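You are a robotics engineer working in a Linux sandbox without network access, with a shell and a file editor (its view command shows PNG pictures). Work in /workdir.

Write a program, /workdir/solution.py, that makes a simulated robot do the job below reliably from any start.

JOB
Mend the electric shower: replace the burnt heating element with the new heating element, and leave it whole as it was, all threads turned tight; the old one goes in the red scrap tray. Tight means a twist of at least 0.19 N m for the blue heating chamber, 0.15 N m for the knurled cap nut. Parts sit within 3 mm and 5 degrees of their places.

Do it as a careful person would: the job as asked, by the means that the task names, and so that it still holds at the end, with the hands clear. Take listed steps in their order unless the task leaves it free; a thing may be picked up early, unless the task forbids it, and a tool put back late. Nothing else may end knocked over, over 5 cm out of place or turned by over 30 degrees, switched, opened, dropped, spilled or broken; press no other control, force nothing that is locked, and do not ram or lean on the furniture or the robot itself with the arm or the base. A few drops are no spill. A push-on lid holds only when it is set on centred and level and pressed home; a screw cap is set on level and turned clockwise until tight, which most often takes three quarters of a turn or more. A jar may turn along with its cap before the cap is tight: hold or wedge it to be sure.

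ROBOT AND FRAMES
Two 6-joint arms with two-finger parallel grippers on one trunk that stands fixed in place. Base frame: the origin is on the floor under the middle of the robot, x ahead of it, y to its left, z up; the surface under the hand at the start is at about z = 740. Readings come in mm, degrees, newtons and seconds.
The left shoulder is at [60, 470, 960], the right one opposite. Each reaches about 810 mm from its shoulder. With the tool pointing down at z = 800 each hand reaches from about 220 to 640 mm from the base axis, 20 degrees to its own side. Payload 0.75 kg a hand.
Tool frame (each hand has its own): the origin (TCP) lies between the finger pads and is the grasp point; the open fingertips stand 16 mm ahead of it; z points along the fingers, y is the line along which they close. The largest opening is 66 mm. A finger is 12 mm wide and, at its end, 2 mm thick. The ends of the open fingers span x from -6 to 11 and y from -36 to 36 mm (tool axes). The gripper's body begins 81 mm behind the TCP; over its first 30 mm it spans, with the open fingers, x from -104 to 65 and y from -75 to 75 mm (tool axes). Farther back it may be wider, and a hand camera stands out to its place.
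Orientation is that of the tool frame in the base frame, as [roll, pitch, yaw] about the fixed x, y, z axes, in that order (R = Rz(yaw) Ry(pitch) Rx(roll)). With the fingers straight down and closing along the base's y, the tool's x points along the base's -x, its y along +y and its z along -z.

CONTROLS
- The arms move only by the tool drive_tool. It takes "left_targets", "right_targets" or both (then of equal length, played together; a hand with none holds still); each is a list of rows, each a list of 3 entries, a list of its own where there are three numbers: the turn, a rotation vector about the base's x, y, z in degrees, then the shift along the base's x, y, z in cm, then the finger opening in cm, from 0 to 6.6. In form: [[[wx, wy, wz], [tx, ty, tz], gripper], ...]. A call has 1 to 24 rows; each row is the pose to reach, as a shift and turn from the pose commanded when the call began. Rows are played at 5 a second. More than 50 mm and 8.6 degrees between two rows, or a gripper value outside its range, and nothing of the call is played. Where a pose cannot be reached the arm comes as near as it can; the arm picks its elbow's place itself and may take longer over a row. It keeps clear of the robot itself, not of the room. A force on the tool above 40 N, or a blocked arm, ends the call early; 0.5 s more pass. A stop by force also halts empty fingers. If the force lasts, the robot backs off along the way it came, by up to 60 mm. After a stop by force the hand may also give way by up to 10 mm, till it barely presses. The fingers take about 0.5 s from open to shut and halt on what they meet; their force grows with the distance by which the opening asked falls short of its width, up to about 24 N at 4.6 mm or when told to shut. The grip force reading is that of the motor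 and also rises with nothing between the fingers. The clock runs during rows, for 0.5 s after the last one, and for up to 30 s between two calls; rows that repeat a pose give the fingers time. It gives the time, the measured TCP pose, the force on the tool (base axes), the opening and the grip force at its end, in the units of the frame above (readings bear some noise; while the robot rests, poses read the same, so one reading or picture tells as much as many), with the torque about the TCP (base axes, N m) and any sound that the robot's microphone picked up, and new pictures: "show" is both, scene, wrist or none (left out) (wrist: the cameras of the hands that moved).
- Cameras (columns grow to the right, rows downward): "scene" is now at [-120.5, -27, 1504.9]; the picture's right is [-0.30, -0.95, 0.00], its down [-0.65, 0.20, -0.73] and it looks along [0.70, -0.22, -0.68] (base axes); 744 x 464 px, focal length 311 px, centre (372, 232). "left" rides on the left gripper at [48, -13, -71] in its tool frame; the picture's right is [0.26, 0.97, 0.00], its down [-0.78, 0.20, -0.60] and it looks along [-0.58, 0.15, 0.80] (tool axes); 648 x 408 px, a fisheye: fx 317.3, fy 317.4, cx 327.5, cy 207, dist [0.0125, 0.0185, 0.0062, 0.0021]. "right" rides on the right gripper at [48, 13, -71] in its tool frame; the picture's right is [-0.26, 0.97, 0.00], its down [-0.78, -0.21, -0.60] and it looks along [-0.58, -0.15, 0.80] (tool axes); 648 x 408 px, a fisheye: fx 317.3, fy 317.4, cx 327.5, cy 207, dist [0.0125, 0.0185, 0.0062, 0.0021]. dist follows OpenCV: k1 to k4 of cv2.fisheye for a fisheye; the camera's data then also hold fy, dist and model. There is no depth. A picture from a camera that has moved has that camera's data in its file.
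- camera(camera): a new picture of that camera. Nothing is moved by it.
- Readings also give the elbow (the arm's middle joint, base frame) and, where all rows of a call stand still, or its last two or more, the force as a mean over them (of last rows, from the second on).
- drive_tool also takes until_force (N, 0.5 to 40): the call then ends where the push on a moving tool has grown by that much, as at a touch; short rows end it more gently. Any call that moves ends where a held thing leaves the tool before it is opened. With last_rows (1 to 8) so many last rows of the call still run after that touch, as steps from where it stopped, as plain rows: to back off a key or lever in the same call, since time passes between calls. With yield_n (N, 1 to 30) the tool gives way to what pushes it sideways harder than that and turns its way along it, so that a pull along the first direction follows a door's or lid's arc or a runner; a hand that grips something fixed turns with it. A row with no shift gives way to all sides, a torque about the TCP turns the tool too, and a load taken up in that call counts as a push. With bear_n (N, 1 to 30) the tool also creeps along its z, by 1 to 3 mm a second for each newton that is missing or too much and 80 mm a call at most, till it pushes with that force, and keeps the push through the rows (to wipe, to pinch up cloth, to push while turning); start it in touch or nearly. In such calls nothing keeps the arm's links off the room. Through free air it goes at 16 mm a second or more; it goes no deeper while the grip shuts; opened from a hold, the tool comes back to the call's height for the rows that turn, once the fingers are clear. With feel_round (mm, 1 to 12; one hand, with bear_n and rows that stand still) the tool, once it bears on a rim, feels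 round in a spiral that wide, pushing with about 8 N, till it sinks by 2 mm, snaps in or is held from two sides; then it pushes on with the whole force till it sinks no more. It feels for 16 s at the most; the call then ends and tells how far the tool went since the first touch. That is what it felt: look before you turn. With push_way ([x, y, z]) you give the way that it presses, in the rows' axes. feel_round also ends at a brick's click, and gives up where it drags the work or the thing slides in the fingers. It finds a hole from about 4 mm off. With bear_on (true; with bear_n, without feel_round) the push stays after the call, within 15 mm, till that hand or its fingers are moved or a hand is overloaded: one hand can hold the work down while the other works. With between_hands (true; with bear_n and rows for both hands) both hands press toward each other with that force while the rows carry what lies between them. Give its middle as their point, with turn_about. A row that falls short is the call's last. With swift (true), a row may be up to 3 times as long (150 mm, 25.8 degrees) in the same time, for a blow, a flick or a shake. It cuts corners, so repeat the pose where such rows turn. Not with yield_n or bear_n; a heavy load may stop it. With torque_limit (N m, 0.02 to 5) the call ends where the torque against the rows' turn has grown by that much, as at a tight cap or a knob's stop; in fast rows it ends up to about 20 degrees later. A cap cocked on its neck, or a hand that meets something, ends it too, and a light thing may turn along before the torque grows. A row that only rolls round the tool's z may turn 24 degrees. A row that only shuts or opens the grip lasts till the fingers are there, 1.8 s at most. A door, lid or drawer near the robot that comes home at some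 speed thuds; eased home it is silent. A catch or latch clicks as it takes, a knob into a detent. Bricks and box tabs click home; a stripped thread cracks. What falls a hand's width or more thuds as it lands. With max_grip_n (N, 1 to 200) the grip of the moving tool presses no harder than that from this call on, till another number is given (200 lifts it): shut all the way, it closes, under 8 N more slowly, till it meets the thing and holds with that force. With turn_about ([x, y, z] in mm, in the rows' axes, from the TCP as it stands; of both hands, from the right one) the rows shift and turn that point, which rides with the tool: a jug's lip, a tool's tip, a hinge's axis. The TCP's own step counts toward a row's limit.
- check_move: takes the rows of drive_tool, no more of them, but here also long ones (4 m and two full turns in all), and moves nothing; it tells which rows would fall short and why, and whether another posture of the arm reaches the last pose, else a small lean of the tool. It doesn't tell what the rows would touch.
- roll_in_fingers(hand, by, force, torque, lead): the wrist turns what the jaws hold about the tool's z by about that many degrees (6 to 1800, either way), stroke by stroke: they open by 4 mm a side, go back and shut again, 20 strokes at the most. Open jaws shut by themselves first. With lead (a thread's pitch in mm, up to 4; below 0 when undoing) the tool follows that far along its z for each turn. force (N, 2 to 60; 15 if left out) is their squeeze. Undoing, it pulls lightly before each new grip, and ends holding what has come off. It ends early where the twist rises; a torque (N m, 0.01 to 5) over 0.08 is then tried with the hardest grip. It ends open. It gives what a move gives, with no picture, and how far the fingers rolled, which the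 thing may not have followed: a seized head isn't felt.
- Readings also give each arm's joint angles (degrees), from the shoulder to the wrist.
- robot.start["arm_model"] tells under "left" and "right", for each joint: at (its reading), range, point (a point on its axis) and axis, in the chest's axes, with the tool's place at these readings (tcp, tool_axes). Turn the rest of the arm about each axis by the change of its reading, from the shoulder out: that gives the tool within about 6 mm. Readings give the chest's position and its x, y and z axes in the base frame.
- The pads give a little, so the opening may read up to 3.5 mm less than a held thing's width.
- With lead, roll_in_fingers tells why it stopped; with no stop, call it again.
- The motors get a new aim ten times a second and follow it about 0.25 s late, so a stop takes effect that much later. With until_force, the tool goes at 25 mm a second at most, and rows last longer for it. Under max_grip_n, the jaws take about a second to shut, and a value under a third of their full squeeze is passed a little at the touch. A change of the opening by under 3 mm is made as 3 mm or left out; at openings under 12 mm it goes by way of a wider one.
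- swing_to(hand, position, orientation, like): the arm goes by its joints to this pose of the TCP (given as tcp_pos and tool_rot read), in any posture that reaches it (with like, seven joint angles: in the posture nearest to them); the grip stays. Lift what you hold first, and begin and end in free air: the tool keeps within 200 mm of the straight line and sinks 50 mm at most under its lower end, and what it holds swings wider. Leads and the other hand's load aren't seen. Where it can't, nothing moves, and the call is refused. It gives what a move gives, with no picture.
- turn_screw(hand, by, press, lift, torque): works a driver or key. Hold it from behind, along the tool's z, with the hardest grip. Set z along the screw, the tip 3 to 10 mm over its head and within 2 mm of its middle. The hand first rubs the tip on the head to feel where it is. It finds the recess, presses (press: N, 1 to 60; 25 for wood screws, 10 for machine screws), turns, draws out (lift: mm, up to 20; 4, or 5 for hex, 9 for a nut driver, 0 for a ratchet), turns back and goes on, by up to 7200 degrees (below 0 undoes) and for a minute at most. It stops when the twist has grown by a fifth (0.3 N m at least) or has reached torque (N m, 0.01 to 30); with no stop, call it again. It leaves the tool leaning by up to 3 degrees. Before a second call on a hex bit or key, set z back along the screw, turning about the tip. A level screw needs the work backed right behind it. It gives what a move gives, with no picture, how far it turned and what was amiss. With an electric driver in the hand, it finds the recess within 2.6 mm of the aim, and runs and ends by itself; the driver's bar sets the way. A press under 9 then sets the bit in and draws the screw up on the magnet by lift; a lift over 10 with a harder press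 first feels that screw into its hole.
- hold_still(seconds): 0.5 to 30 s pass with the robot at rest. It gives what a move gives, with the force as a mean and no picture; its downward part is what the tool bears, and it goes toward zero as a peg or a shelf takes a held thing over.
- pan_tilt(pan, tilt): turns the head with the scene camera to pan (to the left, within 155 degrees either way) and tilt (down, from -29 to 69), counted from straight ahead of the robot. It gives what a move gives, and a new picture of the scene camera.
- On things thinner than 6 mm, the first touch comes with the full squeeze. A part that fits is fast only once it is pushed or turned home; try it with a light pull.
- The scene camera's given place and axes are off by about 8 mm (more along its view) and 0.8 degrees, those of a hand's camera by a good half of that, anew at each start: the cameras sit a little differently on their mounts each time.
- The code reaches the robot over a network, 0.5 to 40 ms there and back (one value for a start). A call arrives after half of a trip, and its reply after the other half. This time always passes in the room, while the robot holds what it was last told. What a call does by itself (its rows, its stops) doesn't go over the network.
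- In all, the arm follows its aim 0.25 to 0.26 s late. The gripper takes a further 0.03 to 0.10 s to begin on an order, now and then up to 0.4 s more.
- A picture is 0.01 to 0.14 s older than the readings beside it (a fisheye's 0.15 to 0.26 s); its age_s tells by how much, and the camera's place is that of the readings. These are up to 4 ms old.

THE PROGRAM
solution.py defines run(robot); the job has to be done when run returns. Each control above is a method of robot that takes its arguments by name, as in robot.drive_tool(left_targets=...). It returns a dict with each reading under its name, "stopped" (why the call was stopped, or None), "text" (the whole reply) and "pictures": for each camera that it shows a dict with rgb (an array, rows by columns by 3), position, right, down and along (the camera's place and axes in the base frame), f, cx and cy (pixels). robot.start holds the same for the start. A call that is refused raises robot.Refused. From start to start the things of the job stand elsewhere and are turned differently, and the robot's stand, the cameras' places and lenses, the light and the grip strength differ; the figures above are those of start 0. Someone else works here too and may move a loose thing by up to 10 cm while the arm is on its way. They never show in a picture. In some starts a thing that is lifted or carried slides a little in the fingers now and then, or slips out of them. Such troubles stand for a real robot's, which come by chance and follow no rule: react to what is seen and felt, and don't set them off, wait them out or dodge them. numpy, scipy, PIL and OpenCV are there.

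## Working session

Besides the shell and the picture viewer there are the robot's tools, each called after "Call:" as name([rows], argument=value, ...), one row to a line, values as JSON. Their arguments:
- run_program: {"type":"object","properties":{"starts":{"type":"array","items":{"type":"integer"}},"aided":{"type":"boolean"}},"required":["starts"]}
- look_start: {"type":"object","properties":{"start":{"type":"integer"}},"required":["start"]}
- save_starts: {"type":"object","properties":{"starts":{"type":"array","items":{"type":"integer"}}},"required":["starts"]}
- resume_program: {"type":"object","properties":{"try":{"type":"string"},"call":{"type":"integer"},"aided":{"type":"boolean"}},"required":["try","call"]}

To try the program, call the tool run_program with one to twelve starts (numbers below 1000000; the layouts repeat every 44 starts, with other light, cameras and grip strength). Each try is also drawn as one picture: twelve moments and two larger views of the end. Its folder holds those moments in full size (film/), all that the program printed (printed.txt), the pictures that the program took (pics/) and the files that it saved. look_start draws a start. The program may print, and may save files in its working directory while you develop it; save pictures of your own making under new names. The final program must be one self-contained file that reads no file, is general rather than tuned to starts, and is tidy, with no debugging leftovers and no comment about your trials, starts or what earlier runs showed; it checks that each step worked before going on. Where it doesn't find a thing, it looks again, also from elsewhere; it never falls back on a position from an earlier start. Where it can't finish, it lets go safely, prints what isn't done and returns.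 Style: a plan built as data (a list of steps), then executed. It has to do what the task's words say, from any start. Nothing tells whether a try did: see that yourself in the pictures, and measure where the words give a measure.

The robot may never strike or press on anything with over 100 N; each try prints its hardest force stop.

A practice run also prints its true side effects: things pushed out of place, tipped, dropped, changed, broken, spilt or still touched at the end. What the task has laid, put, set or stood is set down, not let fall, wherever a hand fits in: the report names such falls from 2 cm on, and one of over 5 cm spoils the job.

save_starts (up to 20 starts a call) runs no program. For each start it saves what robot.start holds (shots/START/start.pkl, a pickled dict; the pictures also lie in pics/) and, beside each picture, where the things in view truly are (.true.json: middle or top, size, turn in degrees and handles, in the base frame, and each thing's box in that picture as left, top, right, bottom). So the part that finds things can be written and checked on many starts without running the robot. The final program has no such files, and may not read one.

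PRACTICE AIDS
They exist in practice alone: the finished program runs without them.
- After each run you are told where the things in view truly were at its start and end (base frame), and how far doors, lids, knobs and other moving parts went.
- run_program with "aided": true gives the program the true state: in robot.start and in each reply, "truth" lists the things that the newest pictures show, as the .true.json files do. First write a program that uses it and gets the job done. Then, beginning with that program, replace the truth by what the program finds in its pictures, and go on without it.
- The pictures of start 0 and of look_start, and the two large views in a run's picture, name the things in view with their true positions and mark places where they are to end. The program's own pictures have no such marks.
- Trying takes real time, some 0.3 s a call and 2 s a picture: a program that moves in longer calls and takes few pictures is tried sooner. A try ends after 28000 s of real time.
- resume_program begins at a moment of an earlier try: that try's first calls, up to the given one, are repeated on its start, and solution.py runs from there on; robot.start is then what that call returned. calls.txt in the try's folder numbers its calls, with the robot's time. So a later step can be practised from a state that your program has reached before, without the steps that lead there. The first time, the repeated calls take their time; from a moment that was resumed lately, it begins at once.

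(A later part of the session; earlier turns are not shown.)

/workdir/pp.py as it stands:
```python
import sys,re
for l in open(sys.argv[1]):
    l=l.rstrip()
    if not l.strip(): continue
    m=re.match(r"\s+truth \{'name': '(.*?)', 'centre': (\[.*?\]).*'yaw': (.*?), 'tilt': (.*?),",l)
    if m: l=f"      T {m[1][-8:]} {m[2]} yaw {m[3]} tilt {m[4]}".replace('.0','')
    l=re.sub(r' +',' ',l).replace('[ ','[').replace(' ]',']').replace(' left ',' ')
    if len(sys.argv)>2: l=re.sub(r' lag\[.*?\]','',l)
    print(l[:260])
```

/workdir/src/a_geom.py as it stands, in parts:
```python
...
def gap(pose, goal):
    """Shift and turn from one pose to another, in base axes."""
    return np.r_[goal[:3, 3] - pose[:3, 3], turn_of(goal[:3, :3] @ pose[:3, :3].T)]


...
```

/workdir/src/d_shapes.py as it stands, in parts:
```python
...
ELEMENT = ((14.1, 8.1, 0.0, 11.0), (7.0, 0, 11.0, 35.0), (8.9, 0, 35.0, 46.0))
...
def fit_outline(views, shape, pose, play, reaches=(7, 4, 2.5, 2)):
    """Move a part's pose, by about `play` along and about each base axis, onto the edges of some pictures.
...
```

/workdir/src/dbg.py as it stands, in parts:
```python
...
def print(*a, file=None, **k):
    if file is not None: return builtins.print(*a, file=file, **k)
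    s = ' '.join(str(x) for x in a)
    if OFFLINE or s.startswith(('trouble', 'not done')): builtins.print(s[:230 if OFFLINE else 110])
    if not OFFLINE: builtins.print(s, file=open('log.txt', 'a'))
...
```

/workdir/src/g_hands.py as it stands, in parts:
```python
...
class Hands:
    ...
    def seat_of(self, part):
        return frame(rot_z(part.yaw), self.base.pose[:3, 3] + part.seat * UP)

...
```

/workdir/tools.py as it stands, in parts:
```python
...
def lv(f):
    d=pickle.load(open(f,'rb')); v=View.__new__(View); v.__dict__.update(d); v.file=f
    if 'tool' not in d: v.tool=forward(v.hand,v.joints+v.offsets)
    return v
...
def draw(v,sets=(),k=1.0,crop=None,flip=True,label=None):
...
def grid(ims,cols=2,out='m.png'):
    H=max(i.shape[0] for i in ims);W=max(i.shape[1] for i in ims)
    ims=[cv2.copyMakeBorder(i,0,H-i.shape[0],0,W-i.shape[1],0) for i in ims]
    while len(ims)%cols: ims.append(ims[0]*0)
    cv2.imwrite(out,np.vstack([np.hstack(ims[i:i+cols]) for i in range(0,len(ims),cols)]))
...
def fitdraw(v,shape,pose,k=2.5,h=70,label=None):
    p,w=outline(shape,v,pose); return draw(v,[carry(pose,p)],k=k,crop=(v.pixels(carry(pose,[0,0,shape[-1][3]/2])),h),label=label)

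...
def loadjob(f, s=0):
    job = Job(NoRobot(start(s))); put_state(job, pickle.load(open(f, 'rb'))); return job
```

```bash
cd /workdir && cat src/c_plate.py src/d_shapes.py src/dbg.py
```

```text
# ---------------------------------------------------------------- the spray plate's holes

BENCH = 740.0
RINGS = ((29.0, 18), (37.0, 24), (45.0, 30))
HOLES = np.array([[radius * np.sin(a), radius * np.cos(a), (45 - radius) * 0.023]
                  for radius, count in RINGS for a in np.arange(count) * 2 * np.pi / count])
HOLES_HIGH = 845.0


def dark_dots(rgb):
    """Middles of small dark spots on a light ground."""
    grey = cv2.GaussianBlur(rgb.astype(np.float32).mean(2), (0, 0), 0.8)
    ground = cv2.morphologyEx(grey, cv2.MORPH_CLOSE, cv2.getStructuringElement(cv2.MORPH_ELLIPSE, (11, 11)))
    depth = (ground - grey) / np.maximum(ground, 30)
    labels, _ = ndimage.label(depth > 0.07)
    dots = []
    for number, box in enumerate(ndimage.find_objects(labels), 1):
        spot = labels[box] == number
        if max(spot.shape) > 12 or spot.sum() < max(3, 0.5 * spot.size):
            continue
        weight = (depth[box] - 0.07) * spot
        if weight.max() > 0.04 and ground[box].mean() > 90:
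            row, column = ndimage.center_of_mass(weight)
            dots.append((box[1].start + column, box[0].start + row))
    return np.array(dots).reshape(-1, 2)


def find_plate(view, dots, guess, reach):
    """Pose of the plate's holes (turn known up to 60 degrees) within reach of a guessed one, or None."""
    flat = view.on_plane(dots, guess)
    half = int(reach) + 56
    inside = (np.abs(flat) < half - 1).all(1)
    dots, flat = dots[inside], flat[inside]
    if len(dots) < 20:
        return None
    votes = np.zeros((2 * half + 1,) * 2, np.float32)
    np.add.at(votes, tuple(np.round(flat + half).astype(int).T), 1)
    radii = np.hypot(*np.mgrid[-56:57, -56:57])
    middles = []
    for scale in (0.88, 0.92, 0.96, 1.0, 1.04, 1.08, 1.12):
        rings = sum(np.exp(-((radii - radius * scale) / 1.4) ** 2) for radius, _ in RINGS)
        score = cv2.filter2D(votes, -1, (rings - 0.3 * (radii < 54 * scale)).astype(np.float32),
                             borderType=cv2.BORDER_CONSTANT)
        middles.append((score.max(), scale, np.array(np.unravel_index(score.argmax(), score.shape)) - half))
    tree, eye = cKDTree(HOLES[:, :2]), view.pose[:3, 3]
    for _, scale, middle in sorted(middles, key=lambda found: -found[0])[:3]:
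        local = (flat - middle) / scale
        angle = max(np.arange(-30, 30), key=lambda a: np.exp(-(tree.query(local @ rot_z(a)[:2, :2])[0] / 2) ** 2).sum())
        distance, index = tree.query(local @ rot_z(angle)[:2, :2])
        good = distance < 2.8
        pose = frame(guess[:3, :3] @ rot_z(angle), eye + (carry(guess, np.r_[middle, 0]) - eye) / scale)
        for limit in (4.0, 2.5, 1.2, 0.8):
            if good.sum() < 18:
                break
            misfit = lambda six: (view.pixels(carry(pose @ frame_of(six), HOLES[index[good]])) - dots[good]).ravel()
            pose = pose @ frame_of(least_squares(misfit, np.zeros(6), loss="soft_l1", f_scale=limit / 3).x)
            distance, index = cKDTree(view.pixels(carry(pose, HOLES))).query(dots)
            good = distance < limit
        if good.sum() >= 24 and np.median(distance[good]) < 0.35:
            return pose
    return None


def calibrate(arm, sightings, resting):
    """Fit joint offsets and camera mount to (view, the holes in the camera's frame) pairs.

    The holes' height and slope are those of `resting`; gives their fitted pose."""
    spread = (0.3, 0.3, 0.3, 0.15, 0.15, 0.1)

    def holes(values):
        return frame(rot_z(values[14]) @ resting[:3, :3], resting[:3, 3] + np.r_[values[12:14], 0])

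    def misfit(values):
        mount = frame_of(values[6:12]) @ arm.given_mount
        misses = [gap(holes(values), forward(arm.hand, view.joints + values[:6]) @ mount @ seen) / spread
                  for view, seen in sightings]
        return np.r_[np.ravel(misses), values[:6] / [0.5, 0.5, 0.5, 3, 2, 2], values[6:9] / 6, values[9:12] / 0.5]

    fit = least_squares(misfit, np.zeros(15), loss="soft_l1", f_scale=2.0)
    arm.offsets, arm.mount, arm.calibrated = fit.x[:6], frame_of(fit.x[6:12]) @ arm.given_mount, True
    print("cal", arm.hand, fit.x, np.abs(fit.fun[:-12]).reshape(-1, 6).max(0), len(sightings))  # DEBUG
    return holes(fit.x)


# ---------------------------------------------------------------- shapes and their outlines

# A shape is a stack of layers over its foot: (radius or half length, half width or 0 if round, from, to).
BASE = ((75.0, 75.0, 0.0, 14.0), (53.0, 0, 14.0, 34.0), (59.5, 0, 40.0, 80.0))
HOLLOW = ((50.0, 0, 36.0, 200.0), (52.5, 0, 64.0, 200.0))
SOCKET = ((21.0, 0, 40.0, 57.0),)
ELEMENT = ((14.1, 8.1, 0.0, 11.0), (7.0, 0, 11.0, 35.0), (8.9, 0, 35.0, 46.0))
CHAMBER = ((27.6, 0, 0.0, 53.0), (4.8, 0, 53.0, 80.3))
PLATE = ((60.0, 0, 0.0, 18.0), (47.0, 0, 18.0, 25.0), (21.8, 0, 25.0, 37.0))
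NUT = ((18.0, 0, 0.0, 19.0),)
NUT_RIM = ((16.1, 0, 17.0, 17.0),)
NUT_BAND = ((4.8, 0, 0.0, 0.0), (17.6, 0, 0.0, 15.5))
TRAY = ((60.0, 42.5, 0.0, 24.0),)
TRAY_RIM = ((59.5, 42.0, 24.0, 24.0),)
TRAY_HOLLOW = ((56.0, 38.5, -50.0, 200.0),)
TRAY_FLOOR = 4.0


def distance_to(shape, points):
    """Lower bound of the distance from points (in its frame) to a shape; below 0 inside."""
    x, y, z = np.moveaxis(points, -1, 0)
    round_ = np.hypot(x, y)
    return np.min([np.maximum(np.maximum(np.abs(x) - a, np.abs(y) - b) if b else round_ - a,
                              np.maximum(low - z, z - high)) for a, b, low, high in shape], axis=0)


def rims(shape, count=12):
    """Points round both ends of each layer of a shape."""
    angles = (np.arange(count) + 0.5) * 2 * np.pi / count
    circle = np.c_[np.cos(angles), np.sin(angles)]
    square = np.clip(1.5 * circle, -1, 1)
    return np.array([np.c_[square * [a, b] if b else circle * a, np.full(count, height)]
                     for a, b, low, high in shape for height in (low, high)]).reshape(-1, 3)


def within_fingers(points, width):
    x, y, back = points[..., 0], np.abs(points[..., 1]) - width / 2, FINGER_END + 1 - points[..., 2]
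    low, high, thick = finger_section(back)
    return (back > 0) & (y > 0.5) & (y < thick + 1) & (x > low - 1) & (x < high + 2)


def outline(shape, view, pose, spacing=1.3):
    """Points and directions (in the part's frame) of the edges that a view shows of a part."""
    eye = carry(inv(pose), view.pose[:3, 3])
    points, ways = [], []

    def add_line(start, end):
        count = max(2, int(norm(np.subtract(end, start)) / spacing))
        points.append(np.linspace(start, end, count + 2)[1:-1])
        ways.append(np.tile(unit(np.subtract(end, start)), (count, 1)))

    for a, b, low, high in shape:
        if b:
            corners = [(a, b), (-a, b), (-a, -b), (a, -b)]
            for corner, following in zip(corners, corners[1:] + corners[:1]):
                for height in {low, high}:
                    add_line((*corner, height), (*following, height))
        else:
            angles = np.linspace(0, 2 * np.pi, int(min(6.5 * a / spacing, 90)), endpoint=False)
            for height in {low, high}:
                points.append(np.c_[a * np.cos(angles), a * np.sin(angles), np.full(len(angles), height)])
                ways.append(np.c_[-np.sin(angles), np.cos(angles), 0 * angles])
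            spread = np.degrees(np.arccos(min(1.0, a / max(norm(eye[:2]), 1e-6))))
            corners = [a * level(heading(eye) + side * spread)[:2] for side in (-1, 1) if spread]
        for corner in corners if high > low else ():
            add_line((*corner, low), (*corner, high))
    points, ways = np.concatenate(points), np.concatenate(ways)
    sight = (eye - points) / norm(eye - points, axis=1, keepdims=True)
    along = points[:, None] + sight[:, None] * np.geomspace(0.5, 140, 40)[:, None]
    hidden = (distance_to(shape, along) < -0.08).any(1)
    if view.tool is not None:
        lengths = np.linspace(20, 112, 36)[:, None]
        along = eye - sight[:, None] * np.minimum(lengths, norm(eye - points, axis=1)[:, None, None])
        hidden |= within_fingers(carry(inv(view.tool) @ pose, along), view.width).any(1)
    shown = ~hidden & view.shows(view.pixels(carry(pose, points)), 6)
    return points[shown], ways[shown]


def drawn(view, pose, points, ways):
    """Pixels of edge points, and the direction across the edge at each."""
    pixels = view.pixels(carry(pose, points))
    along = view.pixels(carry(pose, points + 0.3 * ways)) - pixels
    return pixels, along[:, ::-1] * [1, -1] / (norm(along, axis=1, keepdims=True) + 1e-9)


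def search_outline(view, shape, guesses, reach, step=1.5):
    """Slide each guessed pose over its level to where its outline lies best on edges; the best come first."""
    blur = max(0.3, 0.6 * step * view.focal[0] / norm(guesses[0][:3, 3] - view.pose[:3, 3]))
    smooth = cv2.GaussianBlur(view.tones, (0, 0), blur)
    by_row, by_column = (2.5 * np.hypot(blur, 0.8) * change for change in np.gradient(smooth, axis=(0, 1)))
    steps = np.arange(-reach, reach + 0.01, step)
    shifts = np.array([(x, y, 0) for x in steps for y in steps if np.hypot(x, y) <= reach + step / 2])
    results = []
    for pose in guesses:
        points, ways = outline(shape, view, pose, 2 * step)
        if len(points) < 10:
            continue
        across = drawn(view, pose, points, ways)[1].astype(np.float32)[:, :, None]
        pixels = view.pixels(carry(pose, points) + shifts[:, None])
        right, down = sample(by_column, pixels), sample(by_row, pixels)
        crossing = norm(right * across[:, 0] + down * across[:, 1], axis=-1)
        running = norm(down * across[:, 0] - right * across[:, 1], axis=-1)
        score = (np.sqrt(np.clip(crossing - running, 0, 0.6)) * view.shows(pixels)).mean(1)
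        results.append((score.max(), shifted(pose, shifts[score.argmax()])))
    return [pose for _, pose in sorted(results, key=lambda result: -result[0])]


def edges_near(view, pixels, across, reach):
    """The likeliest edge within reach of each pixel, seen across the expected one, and how clear it is."""
    steps = np.arange(-reach, reach + 0.01, 0.25)
    places = pixels[:, None] + across[:, None] * steps[:, None]
    change = sample(view.tones, places + 0.6 * across[:, None]) - sample(view.tones, places - 0.6 * across[:, None])
    strength = norm(change, axis=-1)
    peaks = strength * (strength == ndimage.maximum_filter1d(strength, 5, axis=1))
    peaks[:, [0, -1]] = 0
    best = np.arange(len(pixels)), (np.sqrt(peaks) * np.exp(-(steps / reach) ** 2)).argmax(1)
    return places[best], np.minimum(peaks[best] / 0.12, 1)


def fit_outline(views, shape, pose, play, reaches=(7, 4, 2.5, 2)):
    """Move a part's pose, by about `play` along and about each base axis, onto the edges of some pictures.

    Gives the share of the outline that lies on an edge, and the pose."""
    middle, six = carry(pose, [0, 0, shape[-1][3] * 0.7]), np.zeros(6)
    play = np.maximum(play, 1e-3)

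    def moved(values):
        return frame(turn(values[3:]) @ pose[:3, :3], middle + values[:3] + turn(values[3:]) @ (pose[:3, 3] - middle))

    def misses(values):
        now = moved(values)
        return np.concatenate([((view.pixels(carry(now, points)) - found) * across).sum(1)
                               for view, points, across, found, _ in matches])

    def misfit(scaled):
        miss = misses(scaled * play)
        return np.r_[weight * miss / np.sqrt(1 + (miss / (0.3 * reach)) ** 2), 2 * scaled]

    for reach in reaches:
        matches = []
        for view in views:
            points, ways = outline(shape, view, moved(six))
            if len(points) < 20:
                return 0.0, pose
            pixels, across = drawn(view, moved(six), points, ways)
            matches.append((view, points, across, *edges_near(view, pixels, across, reach)))
        weight = np.concatenate([match[-1] for match in matches])
        six = least_squares(misfit, six / play, max_nfev=15).x * play
    return float(np.mean((np.abs(misses(six)) < 1.0) & (weight > 0.3))), moved(six)

import pickle, time, os
SPENT = {}
import builtins
def print(*a, file=None, **k):
    if file is not None: return builtins.print(*a, file=file, **k)
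    s = ' '.join(str(x) for x in a)
    if OFFLINE or s.startswith(('trouble', 'not done')): builtins.print(s[:230 if OFFLINE else 110])
    if not OFFLINE: builtins.print(s, file=open('log.txt', 'a'))
OFFLINE = False
np.set_printoptions(precision=2, suppress=True, linewidth=220)
KEPT = [0]
TAG = ['']
RESUME = None
def keep(view, arm=None):
    KEPT[0] += 1
    d = dict(view.__dict__); d.pop('arm', None)
    if arm is not None:
        d.update(hand=arm.hand, offsets=arm.offsets, mount=arm.mount, given_mount=arm.given_mount, truth=arm.reply.get('truth'), t=arm.reply['t'], hold=None if arm.load is None else arm.load.hold)
    print(f'   [v{KEPT[0]:03d}]')
    pickle.dump(d, open(f'v{KEPT[0]:03d}_{TAG[0]}.pkl', 'wb'))
def desc(T): return '-' if T is None else f"p{T[:3,3]} z{T[:3,2]} yaw{heading(T[:,0]):.1f}"
def st(a, tag=''):
    r = a.reply; P = a.pose
    print(f"{tag} t={r['t']} {a.hand} p{P[:3,3]} tilt{P[:2,2]*57.3} F{a.force} T{a.torque} w{a.width}", (r['stopped'] or '')[:60])
    tru(r)
def extra(r):
    skip = ('t:', 'left_', 'right_', 'chest', 'head pan', 'left joints', 'right joints', 'stops so far')
    return ' | '.join(l for l in r['text'].split('\n') if not l.startswith(skip))
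LAST = {}
def tru(r):
    for t in r.get('truth') or []:
        if any(n in t['name'] for n in ('nut', 'plate', 'chamber', 'element', 'tray')):
            s = f"{t.get('centre')} yaw {t.get('yaw')} tilt {t.get('tilt')}"
            if LAST.get(t['name']) != s: LAST[t['name']] = s; print('      T', t['name'], s)
def trace(a, n, options):
    r = a.reply; P = a.pose; e = extra(r)
    with open('trace.txt', 'a') as f:
        print(f"#{a.robot.n} t={r['t']} {a.hand[0]} n{n} {options or ''} p{P[:3,3]} z{P[:3,2]} j{np.round(a.joints,1)} lag{a.joints-a.command} F{a.force} T{a.torque} w{a.width} {e}", file=f)
    if e and 'as much as was asked' not in e and 'amount asked' not in e or 'ound' in e.replace('round',''): print('   NOTE', r['t'], e[:250])
class Proxy:
    """Counts calls so that a try can be resumed."""
    def __init__(s, robot): s.robot, s.n, s.start, s.Refused = robot, 0, robot.start, robot.Refused
    def __getattr__(s, name):
        f = getattr(s.robot, name)
        def g(**k):
            t0 = time.time(); r = f(**k); s.n += 1; s.t = r.get('t')
            e = SPENT.setdefault(name, [0, 0.0]); e[0] += 1; e[1] += round(time.time() - t0, 2)
            return r
        return g
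def dump_state(job):
    plain = lambda o, skip: {k: v for k, v in o.__dict__.items() if k not in skip}
    return dict(arms={a.hand: plain(a, ('robot', 'load', 'reply')) for a in job.arms},
                things={t.name: {k: v for k, v in t.__dict__.items() if k in ('pose', 'fitted', 'hold', 'last_seen', 'yaw')} for t in job.bench.things},
                bench=plain(job.bench, ('things', 'tones', 'view', 'first_view')), shift=job.scene_shift,
                views=[v and plain(v, ('tones',)) for v in (job.bench.first_view, job.bench.view)])
def put_state(job, d):
    for a in job.arms: a.__dict__.update(d['arms'][a.hand])
    for t in job.bench.things: t.__dict__.update(d['things'][t.name])
    job.bench.__dict__.update(d['bench']); job.scene_shift = d['shift']
    def mk(x):
        if x is None: return None
        v = View.__new__(View); v.__dict__.update(x); return v
    job.bench.first_view, job.bench.view = map(mk, d['views'])
def checkpoint(job, robot, number, title):
    TAG[0] = f's{number:02d}'
    pickle.dump(dict(dump_state(job), n=robot.n, kept=KEPT[0], number=number), open(f'state_{number:02d}.pkl', 'wb'))
    print(f'=== {number} {title}: call {robot.n} t={robot.__dict__.get("t")} cpu={time.process_time():.0f}')
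    return number >= STOP
STOP = 99
def resume(job, robot):
    if RESUME is None: return 0
    d = pickle.load(open(RESUME, 'rb')); put_state(job, d); robot.n = d['n']; KEPT[0] = d['kept']
    return d['number']
```

```bash
cd /workdir && cat src/e_bench.py; cat tools.py inj.py lg.sh tr.sh ed.py; cp -r src old/src_030
```

```text
# ---------------------------------------------------------------- the bench, as the head camera shows it

CELL = 2.0
CORNER = np.array([120.0, -600.0])
CELLS = CORNER + CELL * np.moveaxis(np.mgrid[:380, :720], 0, -1)
PLATFORM = ((182.0, 800.0, 0.0, 848.0),)
PLATFORM_TOP = ((180.0, 800.0, 830.0, 840.0),)
RED = np.array([1.0, -1.7, 0.7], np.float32)


def on_cells(height):
    return np.dstack([CELLS, np.full(CELLS.shape[:2], height)])


def plan_view(view, height):
    """A picture's tones laid out on a level, and where it shows that level at all."""
    pixels = view.pixels(on_cells(height))
    return sample(view.tones, pixels), view.shows(pixels)


def cell_of(points):
    index = np.round((np.asarray(points)[..., :2] - CORNER) / CELL).astype(int)
    return tuple(np.moveaxis(np.clip(index, 0, np.array(CELLS.shape[:2]) - 1), -1, 0))


def depth_of(mask):
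    """How far each cell lies inside a mask."""
    return CELL * np.minimum(cv2.distanceTransform(mask.astype(np.uint8), cv2.DIST_L2, 5), 999)


def mean_over(image, inner, outer, shift=(0, 0)):
    """Mean of a plan view over a ring round each cell."""
    half = int(outer / CELL) + 1
    radii = CELL * np.hypot(*np.mgrid[-half:half + 1, -half:half + 1])
    ring = ((radii >= inner) & (radii <= outer)).astype(np.float32)
    means = cv2.filter2D(image.astype(np.float32), -1, ring / ring.sum())
    return np.roll(means, np.round(-np.array(shift) / CELL).astype(int), (0, 1))


def peaks_of(score, least, apart):
    """Places of the local maxima of a plan view, the highest first."""
    tops = (score == ndimage.maximum_filter(score, int(apart / CELL))) & (score > least)
    places = CELLS[tops][np.argsort(-score[tops])]
    return places[[(norm(places[:i] - place, axis=1) > apart / 2).all() for i, place in enumerate(places)]]


def find_shower(view):
    """Pose of the shower's board: a light plate over a dark base, on a square board."""
    light, shown = plan_view(view, HOLES_HIGH - 3)
    light, low = light.mean(2), plan_view(view, BENCH + 22)[0].mean(2)
    plate = mean_over(light, 25, 52)
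    spread = np.sqrt(np.maximum(mean_over(light ** 2, 25, 52) - plate ** 2, 0))
    base = np.mean([mean_over(low, 0, 3, 53 * level(angle)[:2]) for angle in range(150, 211, 15)], axis=0)
    within_reach = (norm(CELLS - shoulder("left")[:2], axis=2) < 660) & (CELLS[..., 0] > 220) & (depth_of(shown) > 70)
    score = (plate - 0.5 * base - 2 * spread - 0.5 * mean_over(light, 66, 78)) * within_reach
    shape = BASE + ((60.0, 0, 81.0, 99.0),)
    fits = [fit_outline([view], shape, search_outline(view, shape, [frame(rot_z(yaw), np.r_[place, BENCH])
                                                                  for yaw in range(0, 90, 6)], 12, 2.5)[0],
                        [4, 4, 0, 0, 0, 4], (2.5, 2, 1.5)) for place in peaks_of(score, 0.1, 80)[:3]]
    quality, pose = max(fits, key=lambda fit: fit[0], default=(0, None))
    print("shower", [(round(q, 2), p[:2, 3], round(float(score[cell_of(p[:, 3])]), 2)) for q, p in fits])  # DEBUG
    return pose if quality > 0.5 else None


def is_red(tones):
    return (tones @ RED > 0.17) & (tones[..., 0] - tones[..., 1] > 0.24)


def find_tray(view):
    """Pose of the red tray, or None. Black (the robot) counts neither for it nor against it."""
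    tones, shown = plan_view(view, BENCH + 14)
    known = shown & (tones.mean(2) > 4.25)
    red = is_red(tones) & shown
    votes = np.where(red, 1.0, -1.0 * known).astype(np.float32)
    offsets = CELL * np.moveaxis(np.mgrid[-45:46, -45:46], 0, -1)
    best = (-1.0, None)
    for yaw in range(0, 180, 5):
        outside = (np.abs(offsets @ rot_z(yaw)[:2, :2]) - TRAY[0][:2]).max(-1)
        inside, round_ = (outside < 0).astype(np.float32), ((outside > 3) & (outside < 12)).astype(np.float32)
        score = (cv2.filter2D(votes, -1, inside) - cv2.filter2D(red.astype(np.float32), -1, round_)) / inside.sum()
        if score.max() > best[0]:
            best = (score.max(), frame(rot_z(yaw), np.r_[CELLS.reshape(-1, 2)[score.argmax()], BENCH]))
    print("tray", round(float(best[0]), 2), best[1][:2, 3], heading(best[1][:, 0]))  # DEBUG
    if best[0] < 0.3:
        return None
    guesses = [best[1] @ frame(rot_z(yaw)) for yaw in (0, -3, 3, -6, 6)]
    return (search_outline(view, TRAY_RIM, guesses, 16, 2) + guesses)[0]


def sight_tray(view, pose):
    """Pose of the tray as a hand's camera shows its rim, or None."""
    for reach, yaws in ((30, (0, -4, 4)), (105, range(-24, 25, 4))):
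        for guess in search_outline(view, TRAY_RIM, [pose @ frame(rot_z(yaw)) for yaw in yaws], reach, 2.5)[:2]:
            quality, seen = fit_outline([view], TRAY_RIM, guess, [4, 4, 1, 0.3, 0.3, 4])
            floor = view.pixels(carry(seen, rims([(35, 20, 14, 14)])))
            print("   tray rim", round(quality, 2), desc(seen), is_red(sample(view.tones, floor)).mean())  # DEBUG
            if quality > 0.6 and is_red(sample(view.tones, floor)).mean() > 0.3:
                return frame(rot_z(heading(seen[:, 0])), np.r_[seen[:2, 3], BENCH])
    return None


class Thing:
    def __init__(self, name, shape, pose=None, hollow=None):
        self.name, self.shape, self.pose, self.hollow = name, shape, pose, hollow

    def distance(self, points):
        local = (points - self.pose[:3, 3]) @ self.pose[:3, :3]
        outside = distance_to(self.shape, local)
        return np.maximum(outside, -distance_to(self.hollow, local)) if self.hollow else outside

    def shadow(self, view):
        """The cells of the bench that it hides from a camera."""
        mask, eye = np.zeros(CELLS.shape[:2], np.uint8), view.pose[:3, 3]
        for layer in self.shape:
            rays = carry(self.pose, rims([layer], 24)) - eye
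            corners = (eye + rays * (BENCH - eye[2]) / rays[:, 2:])[:, :2]
            cv2.fillConvexPoly(mask, cv2.convexHull(np.round((corners - CORNER) / CELL).astype(np.int32)[:, ::-1]), 1)
        return mask > 0


class Bench:
    """Known things with their shapes, and a map of what is bare bench and what may stand on the rest."""

    def __init__(self, things):
        self.things = things + [Thing("platform", PLATFORM, np.eye(4))]
        self.first_view = self.view = self.tones = self.bare = self.odd = self.hidden = self.ground = None
        self.heights = np.zeros(CELLS.shape[:2])

    def standing(self, but=()):
        return [thing for thing in self.things if thing.pose is not None and thing not in but]

    def read(self, view):
        """Sort the cells into bare, hidden by known things, and odd; odd ones get a cautious height."""
        self.view, self.first_view = view, self.first_view or view
        tones, shown = plan_view(view, BENCH)
        things = np.any([thing.shadow(view) for thing in self.standing()[:-1]], axis=0)
        away, platform = depth_of(~things), Thing("", PLATFORM_TOP, np.eye(4)).shadow(view)
        self.hidden = (away < 7) | platform
        near = (away > 10) & (away < 40) & shown & ~self.hidden
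        near &= tones @ RED > np.percentile(tones[near] @ RED, 30)
        self.tones = tones = tones - np.median(tones[near], axis=0)
        light = tones.mean(2)
        edge = norm(np.hypot(*np.gradient(tones, axis=(0, 1))), axis=2) > 0.075
        plain = ((np.abs(tones @ RED) < 0.045) & (np.abs(tones[..., 1] - tones[..., 2]) < 0.07)
                 & (light > -0.7) & (light < 0.35) & ~edge & shown & ~self.hidden)
        labels, count = ndimage.label(~plain & ~self.hidden)
        area, edges = (np.bincount(labels.ravel(), weights) * CELL ** 2 for weights in (None, edge.ravel()))
        plain |= ((area < 5000) & (edges < 300))[labels] & (labels > 0)
        labels, count = ndimage.label(depth_of(plain) > 3)
        touching = np.bincount(labels[near], minlength=count + 1) > 30
        self.bare = depth_of(~(touching[labels] & (labels > 0))) < 5
        self.odd = ~self.bare & ~self.hidden
        self.ground = self.bare | (self.hidden & ~platform & (depth_of(~self.odd) > 12))
        self.heights = self.heights_of(depth_of(depth_of(self.odd) <= 3) < 5, self.bare | things, view.pose[:3, 3])

    def heights_of(self, solid, bench, eye):
        """A thing on the bench is no taller than the patch that it hides from the camera allows."""
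        def seen_at(height):
            return cell_of(eye[:2] + (CELLS - eye[:2]) * (eye[2] - BENCH) / (eye[2] - BENCH - height))

        rising = solid & np.any([bench[seen_at(-depth)] for depth in np.geomspace(10, 1000, 20)], axis=0)
        heights = 15.0 * rising
        for height in range(10, 261, 10):
            rising = rising & solid[seen_at(height)]
            heights += 10 * rising
        least = solid * np.minimum(15 + 1.5 * depth_of(~self.bare), 55)
        return np.max([heights, least, ndimage.maximum_filter(heights, 13) - 80], axis=0)

    def room(self, points, but=()):
        """Distance from each point to the nearest thing."""
        height = self.heights[cell_of(points)]
        return np.min([np.where(height > 0, 0.7 * (points[:, 2] - BENCH - height), 99)]
                      + [thing.distance(points) for thing in self.standing(but)], 0)

    def overlap(self, part, pose):
        """How deep a part at this pose would lie in a known thing."""
        points = np.vstack([carry(pose, part.bulk), part.middle(pose)])
        return -min(thing.distance(points).min() for thing in self.standing([part]))

    def explain(self, place, radius):
        """An odd patch has turned out to be a known thing."""
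        self.read(self.view)
        self.heights[norm(CELLS - place[:2], axis=2) < radius] = 0

    def shun(self, place):
        """A place that looked bare has turned out to be no bench."""
        self.ground[norm(CELLS - place[:2], axis=2) < 50] = False

    def spots(self, radius, near, but):
        """Costs and places of the free spots for a thing of this radius; roomy ones near a place are cheap."""
        depth = depth_of(np.pad(self.ground, 1))[1:-1, 1:-1]
        places = on_cells(BENCH)[::6, ::6][depth[::6, ::6] > radius]
        room = np.min([depth[cell_of(places)]]
                      + [self.room(places + height * UP, but) for height in (5, 50)], axis=0) - radius
        costs = norm(places - near, axis=1) / 15 + 0.7 * np.maximum(0, 40 - room)
        return costs[room > 8], places[room > 8]

    def patches(self, part, near, only_new):
        """(Cost, place) pairs where odd patches suggest a part, the likeliest first; on request only new ones."""
        odd, radius, eye = self.odd, max(part.radius, part.length / 2), self.view.pose[:3, 3]
        if only_new:
            change = self.view.tones - self.first_view.tones
            odd = odd & (norm(sample(change - np.median(change, (0, 1)), self.view.pixels(on_cells(BENCH))), axis=2) > 0.15)
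        amount = mean_over(odd, 0, radius)
        places = peaks_of(amount - mean_over(odd, radius + 4, radius + 12), 0.12, 2 * radius)
        cells = cell_of(places)
        off_tone = mean_over(self.tones * odd[..., None], 0, radius)[cells] / amount[cells][:, None] - part.tone
        costs = (norm(off_tone, axis=1) + 4 * np.abs(off_tone @ RED) + norm(places - near[:2], axis=1) / 500
                 + 3 * mean_over(self.odd, radius + 6, radius + 20)[cells] + 1 - amount[cells])
        print("patches", [(p, round(float(c), 2), t) for c, p, t in sorted(zip(costs, places, off_tone), key=lambda x: x[0])[:3]])  # DEBUG
        places = places + (eye[:2] - places) * part.half_high / (eye[2] - BENCH)
        return [(costs[i], np.r_[places[i], BENCH]) for i in np.argsort(costs) if costs[i] < 2.6]

    def blind_spots(self, near):
        """Places that known things hide from the head camera, the nearest to a place first."""
        places = on_cells(BENCH)[::25, ::25][(self.hidden & (depth_of(~self.bare) < 70))[::25, ::25]]
        return sorted(places[self.room(places + 20 * UP) > 3], key=lambda place: norm(place - near))


import sys,glob,os,importlib.util
src=''.join(open(f).read() for f in sorted(glob.glob('/workdir/src/[a-z]_*.py')))+open('/workdir/src/dbg.py').read()
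exec(src); OFFLINE=True
def lv(f):
    d=pickle.load(open(f,'rb')); v=View.__new__(View); v.__dict__.update(d); v.file=f
    if 'tool' not in d: v.tool=forward(v.hand,v.joints+v.offsets)
    return v
def lvs(pat): return [lv(f) for f in sorted(glob.glob(pat))]
def circ(r,z,n=120):
    a=np.arange(n)*2*np.pi/n; return np.c_[r*np.cos(a),r*np.sin(a),np.full(n,float(z))]
def rzmap(items,rs,zs,n=120):
    """items: (view, pose of the axis frame)"""
    M=np.zeros((len(zs),len(rs)));W=M.copy()
    a=np.arange(n)*2*np.pi/n
    for v,P in items:
        g=cv2.GaussianBlur(np.log(v.rgb.astype(np.float32)+20),(0,0),0.7)
        X=np.stack([rs[None,:,None]*np.cos(a)+0*zs[:,None,None],rs[None,:,None]*np.sin(a)+0*zs[:,None,None],zs[:,None,None]+0*rs[None,:,None]+0*a],-1)
        uv=v.pixels(carry(P,X)); t=np.roll(uv,-1,2)-np.roll(uv,1,2); nn=np.stack([t[...,1],-t[...,0]],-1); nn/=norm(nn,axis=-1,keepdims=True)+1e-9
        d=sample(g,uv+nn*0.7)-sample(g,uv-nn*0.7); d=ndimage.uniform_filter1d(d,7,axis=2,mode='wrap')
        ok=v.shows(uv); M+=(np.minimum(np.abs(d).max(-1),0.06)*ok).sum(2); W+=ok.sum(2)
    return M/np.maximum(W,1)
def showrz(M,rs,zs,out='m.png',k=3):
    im=cv2.applyColorMap(np.uint8(255*np.clip((M-np.percentile(M,20))/(M.max()-np.percentile(M,20)),0,1))[::-1],cv2.COLORMAP_TURBO); im=cv2.resize(im,None,fx=k,fy=k,interpolation=0)
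    for r in np.arange(np.ceil(rs[0]/5)*5,rs[-1],5): x=int((r-rs[0])/(rs[1]-rs[0])*k); cv2.putText(im,str(int(r)),(x-6,12),0,0.4,(255,255,255)); cv2.line(im,(x,14),(x,20),(255,255,255))
    for z in np.arange(np.ceil(zs[0]/5)*5,zs[-1],5): y=int((zs[-1]-z)/(zs[1]-zs[0])*k); cv2.putText(im,str(int(z)),(8,y+4),0,0.4,(255,255,255)); cv2.line(im,(0,y),(6,y),(255,255,255))
    cv2.imwrite(out,im)
    mx=(M==ndimage.maximum_filter(M,9)); pk=sorted([(M[i,j],rs[j],zs[i]) for i,j in zip(*np.nonzero(mx))],reverse=True)[:16]
    print(' '.join(f'(r{r:.1f} z{z:.1f} {m:.3f})' for m,r,z in pk))
def draw(v,sets=(),k=1.0,crop=None,flip=True,label=None):
    im=v.rgb[:,:,::-1].copy(); o=np.zeros(2)
    if crop is not None:
        c,h=crop; x0=int(np.clip(c[0]-h,0,im.shape[1]-2*h)); y0=int(np.clip(c[1]-h,0,im.shape[0]-2*h)); im=im[y0:y0+2*h,x0:x0+2*h]; o=np.array([x0,y0])
    im=cv2.resize(im,None,fx=k,fy=k,interpolation=cv2.INTER_CUBIC if k>=1 else cv2.INTER_AREA)
    for i,X in enumerate(sets):
        X=np.asarray(X); uv=v.pixels(X) if X.shape[-1]==3 else X
        for p in (uv.reshape(-1,2)-o+0.5)*k-0.5:
            if np.abs(p).max()<1e4: cv2.circle(im,(int(round(p[0]*16)),int(round(p[1]*16))),14,[(0,255,0),(0,0,255),(255,0,255),(255,255,0),(0,255,255)][i%5],-1,cv2.LINE_AA,4)
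    if flip and v.dist is not None: im=im[::-1,::-1].copy()
    cv2.putText(im,label or os.path.basename(getattr(v,'file','    '))[:-4],(4,14),0,0.5,(0,255,255),1)
    return im
def grid(ims,cols=2,out='m.png'):
    H=max(i.shape[0] for i in ims);W=max(i.shape[1] for i in ims)
    ims=[cv2.copyMakeBorder(i,0,H-i.shape[0],0,W-i.shape[1],0) for i in ims]
    while len(ims)%cols: ims.append(ims[0]*0)
    cv2.imwrite(out,np.vstack([np.hstack(ims[i:i+cols]) for i in range(0,len(ims),cols)]))
if __name__=='__main__':
    grid([draw(lv(f),k=float(sys.argv[2])) for f in sys.argv[3:]],int(sys.argv[1]))
def start(s): return pickle.load(open(f'/workdir/shots/{s}/start.pkl','rb'))
def truth(s):
    import json
    T={}
    for c in ('scene','left','right'):
        for t in json.load(open(f'/workdir/shots/{s}/pics/000_{c}.true.json'))['things']: T[t['name']]=t
    return T
def planpic(v,z=740,x=(150,800),y=(-450,600),res=1.5):
    X=np.stack(np.meshgrid(np.arange(x[1],x[0],-res),np.arange(y[1],y[0],-res),[z],indexing='ij'),-1)[:,:,0]
    uv=v.pixels(X); im=sample(v.rgb,uv)*v.shows(uv)[...,None]; im=im[:,:,::-1].astype(np.uint8).copy()
    for gx in range(200,x[1],100): cv2.putText(im,str(gx),(0,int((x[1]-gx)/res)),0,0.4,(0,255,255))
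    for gy in range(-400,y[1],100):
        cv2.putText(im,str(gy),(int((y[1]-gy)/res),10),0,0.4,(0,255,255))
        for gx in range(200,x[1],100): cv2.circle(im,(int((y[1]-gy)/res),int((x[1]-gx)/res)),1,(0,255,255),-1)
    return im

def fitdraw(v,shape,pose,k=2.5,h=70,label=None):
    p,w=outline(shape,v,pose); return draw(v,[carry(pose,p)],k=k,crop=(v.pixels(carry(pose,[0,0,shape[-1][3]/2])),h),label=label)

class NoRobot:
    def __init__(s, st): s.start = st
def loadjob(f, s=0):
    job = Job(NoRobot(start(s))); put_state(job, pickle.load(open(f, 'rb'))); return job

# injected slips (practice only)
_follow = Arm.follow
INJ = dict(left=2, rng=None)
def follow(self, path, free=True, **options):
    if INJ['rng'] is None: INJ['rng'] = np.random.default_rng(int(abs(sum(self.robot.start['left_tcp_pos'])) * 10))
    rng = INJ['rng']
    if self.load and TAG[0] >= FROM and INJ['left'] and self.width > 6 and len(path) >= 3 and self.load.name in NAMES and rng.random() < CHANCE:
        INJ['left'] -= 1
        k = rng.integers(1, len(path) + 1)
        _follow(self, path[:k], free, **options)
        print('trouble INJECT', self.load.name, ((self.pose @ self.load.hold)[:3, 3] - JOB[0].base.pose[:3, 3]).round())
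        self.play([self.command] * 4, min(self.width + 7, OPEN)); self.play([self.command] * 4); self.play([self.command] * 3, 0)
        return
    _follow(self, path, free, **options)
Arm.follow = follow
JOB = []
_init = Job.__init__
def init(self, robot): _init(self, robot); JOB.append(self)
Job.__init__ = init
NAMES = ('cap nut', 'spray plate', 'heating chamber', 'burnt element', 'new element'); CHANCE = 0.13; FROM = 's08'
#!/bin/bash
f=runs/$1/log.txt; [ -f $f ] || f=runs/$1/printed.txt
grep -v "NOTE.*the hardest at [0-9]* N$" $f | python3 pp.py /dev/stdin | sed -n "/=== ${2:-0} /,/=== ${3:-99} /p" | grep -v '^ \[v' | cut -c1-${4:-210}
#!/bin/bash
# tr.sh run from to [width]
awk -v a=$2 -v b=$3 '{t=substr($2,3)+0; if(t>=a&&t<=b)print}' runs/$1/trace.txt | sed -E "s/  */ /g; s/\[ /[/g; s/ \]/]/g; s/stops so far: [0-9]+, the hardest at [0-9]+ N( \| )?//; s/\((left|right) hand\): the //" | cut -c1-${4:-235}
def sub(f,a,b,n=1):
    f='/workdir/src/'+f
    s=open(f).read(); assert s.count(a)>=1,(f,a)
    if n==1: assert s.count(a)==1,(f,a,s.count(a))
    open(f,'w').write(s.replace(a,b))
def between(f,a,b,new):
    f='/workdir/src/'+f
    s=open(f).read(); assert s.count(a)==1,(f,a,s.count(a)); i=s.index(a); j=s.index(b,i+len(a)) if b else len(s)
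    open(f,'w').write(s[:i]+new+s[j:])
```

```bash
cd /workdir && grep -n "INJECT" runs/030_start65/log.txt; ./lg.sh 030_start65 9 10 200 | head -60
```

```text
132:trouble INJECT new element [ 1.  0. 68.]
237:trouble INJECT new element [-19. 132.  -1.]
=== 9 plug in the new element: call 269 t=None cpu=30
 sight new element [(0.67, 1.0), (0.65, 1.0), (0.54, 1.0)] p[467.64 225.55 741.09] z[0. -0. 1.] yaw91.2
 gripped [-0.27 -0.11 0.86] t=457.5 p[469.4 225.38 784.95] tilt[-0.46 0.27] F[-0.3 0.8 0.5] T[-0.05 -0.07 0.01] w16.5
 sight new element [(0.66, 1.0)] p[473.89 93.27 829.52] z[0.01 -0.02 1.] yaw91.1
 hold changed by [-0.32 0.82 -0. 1.59 0.59 1.01]
trouble INJECT new element [1. 0. 68.]
 NOTE 476.1 heard: snap
 over [476.31 94.27 831.89] t=476.1 p[476.7 94.46 846.12] tilt[0.5 -1.38] F[0. 1.8 15.3] T[0.17 0.1 0.] w16.5
 on 831.9 t=477.5 p[476.64 94.33 845.12] tilt[0.44 -1.42] F[-2.3 4.7 19.3] T[0.2 0.11 0.02] w16.7
 sight new element [(0.59, 1.0)] p[474.41 93.44 800.87] z[0.02 -0. 1.] yaw88.9
 hold changed by [-0.95 -0.44 -0.14 0.14 1.62 -1.43]
 NOTE 495.1 the tool went since the first touch: [0.4, -0.2, -1.4]
 felt t=495.1 p[476.64 93.98 843.72] tilt[-0.8 0.3] F[-1.2 5.8 3.9] T[-0.14 -0.14 0.09] w16.4
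 sight new element [(0.56, 1.0)] p[474.26 93.3 799.59] z[0. -0. 1.] yaw88.5
 sight new element [(0.68, 0.9), (0.66, 1.0), (0.59, 1.0), (0.57, 0.96), (0.55, 0.91)] p[492. 92.46 800.69] z[-0.43 0.01 0.9] yaw90.4
 hold changed by [1.37 -0.3 -0.31 -0.24 -2.01 -0.91]
 over [476.16 95.01 832.31] t=506.4 p[475.51 94.01 846.16] tilt[0.04 -0.43] F[-12.3 12.4 14.6] T[0.3 0.3 0.03] w16.4
 on 832.3 t=507.7 p[478.27 94.33 841.05] tilt[0.3 -1.85] F[-8.3 7. 19.4] T[0.37 0.19 0.02] w16.7
 sight new element [(0.57, 1.0)] p[476.03 93.32 796.72] z[0.01 0.01 1.] yaw88.4
 hold changed by [-1.19 0.56 0.07 0.15 1.03 -1.37]
 NOTE 525.3 the tool went since the first touch: [-0.1, 0.3, -1.2]
 felt t=525.3 p[477.54 94.66 839.97] tilt[1.01 -1.94] F[5.9 -6.2 5.6] T[0.19 -0.03 0.16] w16.7
 sight new element [(0.56, 1.0)] p[469.25 93.24 803.82] z[-0.02 -0.02 1.] yaw88.0
 sight new element [(0.58, 0.92), (0.57, 0.92), (0.56, 0.95), (0.56, 0.99), (0.55, 0.95)] p[476.37 93.38 797.95] z[-0.39 -0.02 0.92] yaw88.3
 hold changed by [2.3 -0.74 -0.13 0.7 -2.86 0.02]
 NOTE 529.1 stopped in row 2 (left hand): the held thing the tool; the commanded pose is now the measured one
trouble (plug in the new element): the new element slipped from the fingers
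tray 0.83 [474. -78.] 35.0
patches [(array([624., 100.]), 2.6, array([-0.02, -0.02, -0.02])), (array([274., 72.]), 4.07, array([-0.47, -0.57, -0.67])), (array([276., 108.]), 4.11, array([-0.51, -0.6 , -0.72]))]
 sight new element [(0.35, 0.02), (0.25, -0.11), (0.23, -0.11), (0.23, 0.02), (0.22, -0.11)] p[634.99 107.79 747.27] z[-1. -0. 0.02] yaw-90.0
 sight new element [(0.39, 0.45), (0.37, 0.68), (0.35, 1.0), (0.35, 0.7), (0.35, -0.1)] p[657.06 75.09 762.8] z[-0.42 0.79 0.45] yaw127.4
tray 0.84 [472. -78.] 35.0
patches [(array([620., 100.]), 2.52, array([-0.03, -0.04, -0.04])), (array([276., 72.]), 4.07, array([-0.52, -0.61, -0.72])), (array([274., -4.]), 4.17, array([-0.51, -0.61, -0.72]))]
 sight new element [(0.31, 1.0), (0.3, 0.02), (0.29, 1.0), (0.26, -0.11), (0.23, -0.11)] p[612.05 99.95 740.27] z[-0. -0. 1.] yaw96.3
 sight new element [(0.41, 0.73), (0.37, 0.91), (0.36, 0.72), (0.36, 0.76), (0.36, 0.9)] p[642.12 100.76 743.7] z[-0.14 0.67 0.73] yaw79.8
 sight new element [(0.42, 1.0), (0.36, 1.0), (0.34, 0.9), (0.33, 0.81), (0.3, 0.89)] p[477.56 90.23 779.94] z[-0.02 0. 1.] yaw110.7
 sight new element [(0.38, -0.11), (0.32, 0.02), (0.3, 0.02), (0.29, -0.11), (0.29, -0.11)] p[418.81 121.23 756.22] z[0.94 0.33 -0.11] yaw-160.9
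 sight new element [(0.28, -0.08), (0.26, 0.01), (0.22, 0.89), (0.21, 1.0), (0.2, 0.7)] p[469.49 87.43 755.48] z[0.11 0.99 -0.08] yaw-105.3
 sight new element [(0.36, 0.02), (0.35, 0.02), (0.34, -0.11), (0.33, 0.02), (0.31, -0.11)] p[469.17 70.59 748.4] z[1. 0.08 0.02] yaw94.7
 sight new element [(0.3, 0.72), (0.29, -0.12), (0.28, 1.0), (0.28, 0.37), (0.28, 0.72)] p[501.93 66.38 744.35] z[-0.33 0.61 0.72] yaw117.1
 sight new element [(0.34, 0.02), (0.31, 0.02), (0.3, 1.0), (0.29, -0.11), (0.27, 1.0)] p[445.65 86.19 749.25] z[-1. -0.02 0.02] yaw-88.9
 sight new element [(0.34, 0.93), (0.33, 0.93), (0.32, 0.91), (0.32, 0.42), (0.31, 0.34)] p[432.29 78.11 740.35] z[-0.36 -0.13 0.93] yaw-71.0
 sight new element [(0.36, 1.0), (0.36, -0.11), (0.35, 0.02), (0.35, 1.0), (0.34, -0.11)] p[532.78 119.37 740.09] z[-0. -0. 1.] yaw110.3
 sight new element [(0.35, 1.0), (0.35, 1.0), (0.35, 1.0), (0.35, 1.0), (0.34, 0.75)] p[533.53 160.4 731.23] z[0.02 0.05 1.] yaw-0.0
 sight new element [(0.31, 0.02), (0.29, 0.02), (0.27, -0.11), (0.27, 1.0), (0.26, 1.0)] p[390.01 124.12 748.31] z[0.93 -0.37 0.02] yaw68.5
 sight new element [(0.39, -0.26), (0.37, -0.26), (0.35, 1.0), (0.34, -0.05), (0.34, 0.67)] p[446.29 163.25 758.58] z[-0.96 -0.04 -0.26] yaw-18.1
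 sight new element [(0.48, -0.11), (0.35, 0.02), (0.34, 1.0), (0.32, -0.11), (0.32, 1.0)] p[554.44 64.61 755.25] z[-0.32 0.94 -0.11] yaw-71.2
 sight new element [(0.42, 0.94), (0.38, 0.92), (0.38, 0.9), (0.38, 0.46), (0.36, 1.0)] p[534.1 93.22 731.44] z[-0.06 0.34 0.94] yaw-179.2
 sight new element [(0.33, 1.0), (0.31, 1.0), (0.3, 0.02), (0.28, -0.11), (0.24, -0.11)] p[554.74 82.67 740.11] z[0. -0. 1.] yaw81.9
 sight new element [(0.33, -0.12), (0.31, 0.96), (0.31, 1.0), (0.3, 1.0), (0.27, 0.77)] p[514.97 26.16 755.41] z[0.99 -0.01 -0.12] yaw151.0
 sight new element [(0.42, 1.0), (0.38, 0.02), (0.36, -0.11), (0.34, 1.0), (0.34, 0.02)] p[535.88 141.06 739.75] z[0.01 0. 1.] yaw-0.8
 sight new element [(0.38, 0.33), (0.38, 1.0), (0.35, -0.04), (0.35, 0.0), (0.35, 0.06)] p[531.76 120.3 755.2] z[-0.06 0.94 0.33] yaw-174.5
 sight new element [(0.75, 1.0), (0.72, 1.0), (0.64, 1.0), (0.59, 1.0), (0.52, -0.11)] p[465.12 -73.64 741.49] z[0. -0. 1.] yaw19.4
 sight new element [(0.39, 1.0), (0.37, 0.02), (0.37, 1.0), (0.37, 0.02), (0.36, -0.11)] p[454.87 -63.59 742.22] z[0. -0. 1.] yaw40.7
 sight new element [(0.48, -0.26), (0.47, 1.0), (0.46, 0.55), (0.44, 0.89), (0.42, -0.06)] p[476.52 -81.83 756.59] z[-0.8 0.54 -0.26] yaw-43.7
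 sight new element [(0.31, 0.02), (0.28, 0.02), (0.24, -0.11), (0.22, -0.11), (0.22, 1.0)] p[527.2 208.95 747.65] z[0.71 0.71 0.02] yaw135.1
 sight new element [(0.4, 0.89), (0.38, 0.88), (0.37, 1.0), (0.36, 1.0), (0.34, 0.38)] p[549.56 226.22 729.53] z[-0.37 -0.26 0.89] yaw-54.2
 sight new element [(0.67, 1.0), (0.63, 1.0), (0.58, 1.0), (0.56, 1.0), (0.51, -0.11)] p[465.85 -73.44 741.5] z[0. -0. 1.] yaw20.0
 choose new element 32.7 ('left', 0, 'p[466.47 -74.26 785.42] z[0.29 -0.41 -0.87] yaw125.0', 37)
 sight new element [(0.66, 1.0), (0.64, 1.0), (0.63, 1.0)] p[464.71 -72.93 742.35] z[0. 0. 1.] yaw19.8
```

```bash
cd /workdir && grep -n -B6 "p\[477.56" runs/030_start65/log.txt | cut -c1-150; ls runs/030_start65 | grep s09 | head -20
```

```text
168-   [v046]
169-   sight new element [(0.31, 1.0), (0.3, 0.02), (0.29, 1.0), (0.26, -0.11), (0.23, -0.11)] p[612.05  99.95 740.27] z[-0. -0.  1.] yaw96.3
170-   [v047]
171-   sight new element [(0.41, 0.73), (0.37, 0.91), (0.36, 0.72), (0.36, 0.76), (0.36, 0.9)] p[642.12 100.76 743.7 ] z[-0.14  0.67  0.73] yaw79.8
172-   [v048]
173-   [v049]
174:   sight new element [(0.42, 1.0), (0.36, 1.0), (0.34, 0.9), (0.33, 0.81), (0.3, 0.89)] p[477.56  90.23 779.94] z[-0.02  0.    1.  ] yaw110.7
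v036_s09.pkl
v037_s09.pkl
v038_s09.pkl
v039_s09.pkl
v040_s09.pkl
v041_s09.pkl
v042_s09.pkl
v043_s09.pkl
v044_s09.pkl
v045_s09.pkl
v046_s09.pkl
v047_s09.pkl
v048_s09.pkl
v049_s09.pkl
v050_s09.pkl
v051_s09.pkl
v052_s09.pkl
v053_s09.pkl
v054_s09.pkl
v055_s09.pkl
```

```bash
cd /workdir && cat > t30.py <<'E'
from tools import *
job=loadjob('runs/030_start65/state_09.pkl'); part=job.new; seat=job.seat_of(part)
vs=[lv(f'runs/030_start65/v{n:03d}_s09.pkl') for n in (48,49)]
for v in vs: print(fit_outline([v],ELEMENT,seat,[2,2,3,2,2,4])[0])
q,p=fit_outline(vs,ELEMENT,seat,[2,2,3,2,2,4]); print(q,gap(seat,p))
ims=[fitdraw(v,ELEMENT,seat,k=2.5,h=90) for v in vs]+[draw(lv(f'runs/030_start65/v{n:03d}_s09.pkl'),k=0.7) for n in (38,39)]
grid(ims,2)
E
python3 t30.py
```

```text
0.6412556053811659
0.6899563318777293
0.665929203539823 [ 0.17  0.36 -0.21  0.23  0.13 -1.02]
```

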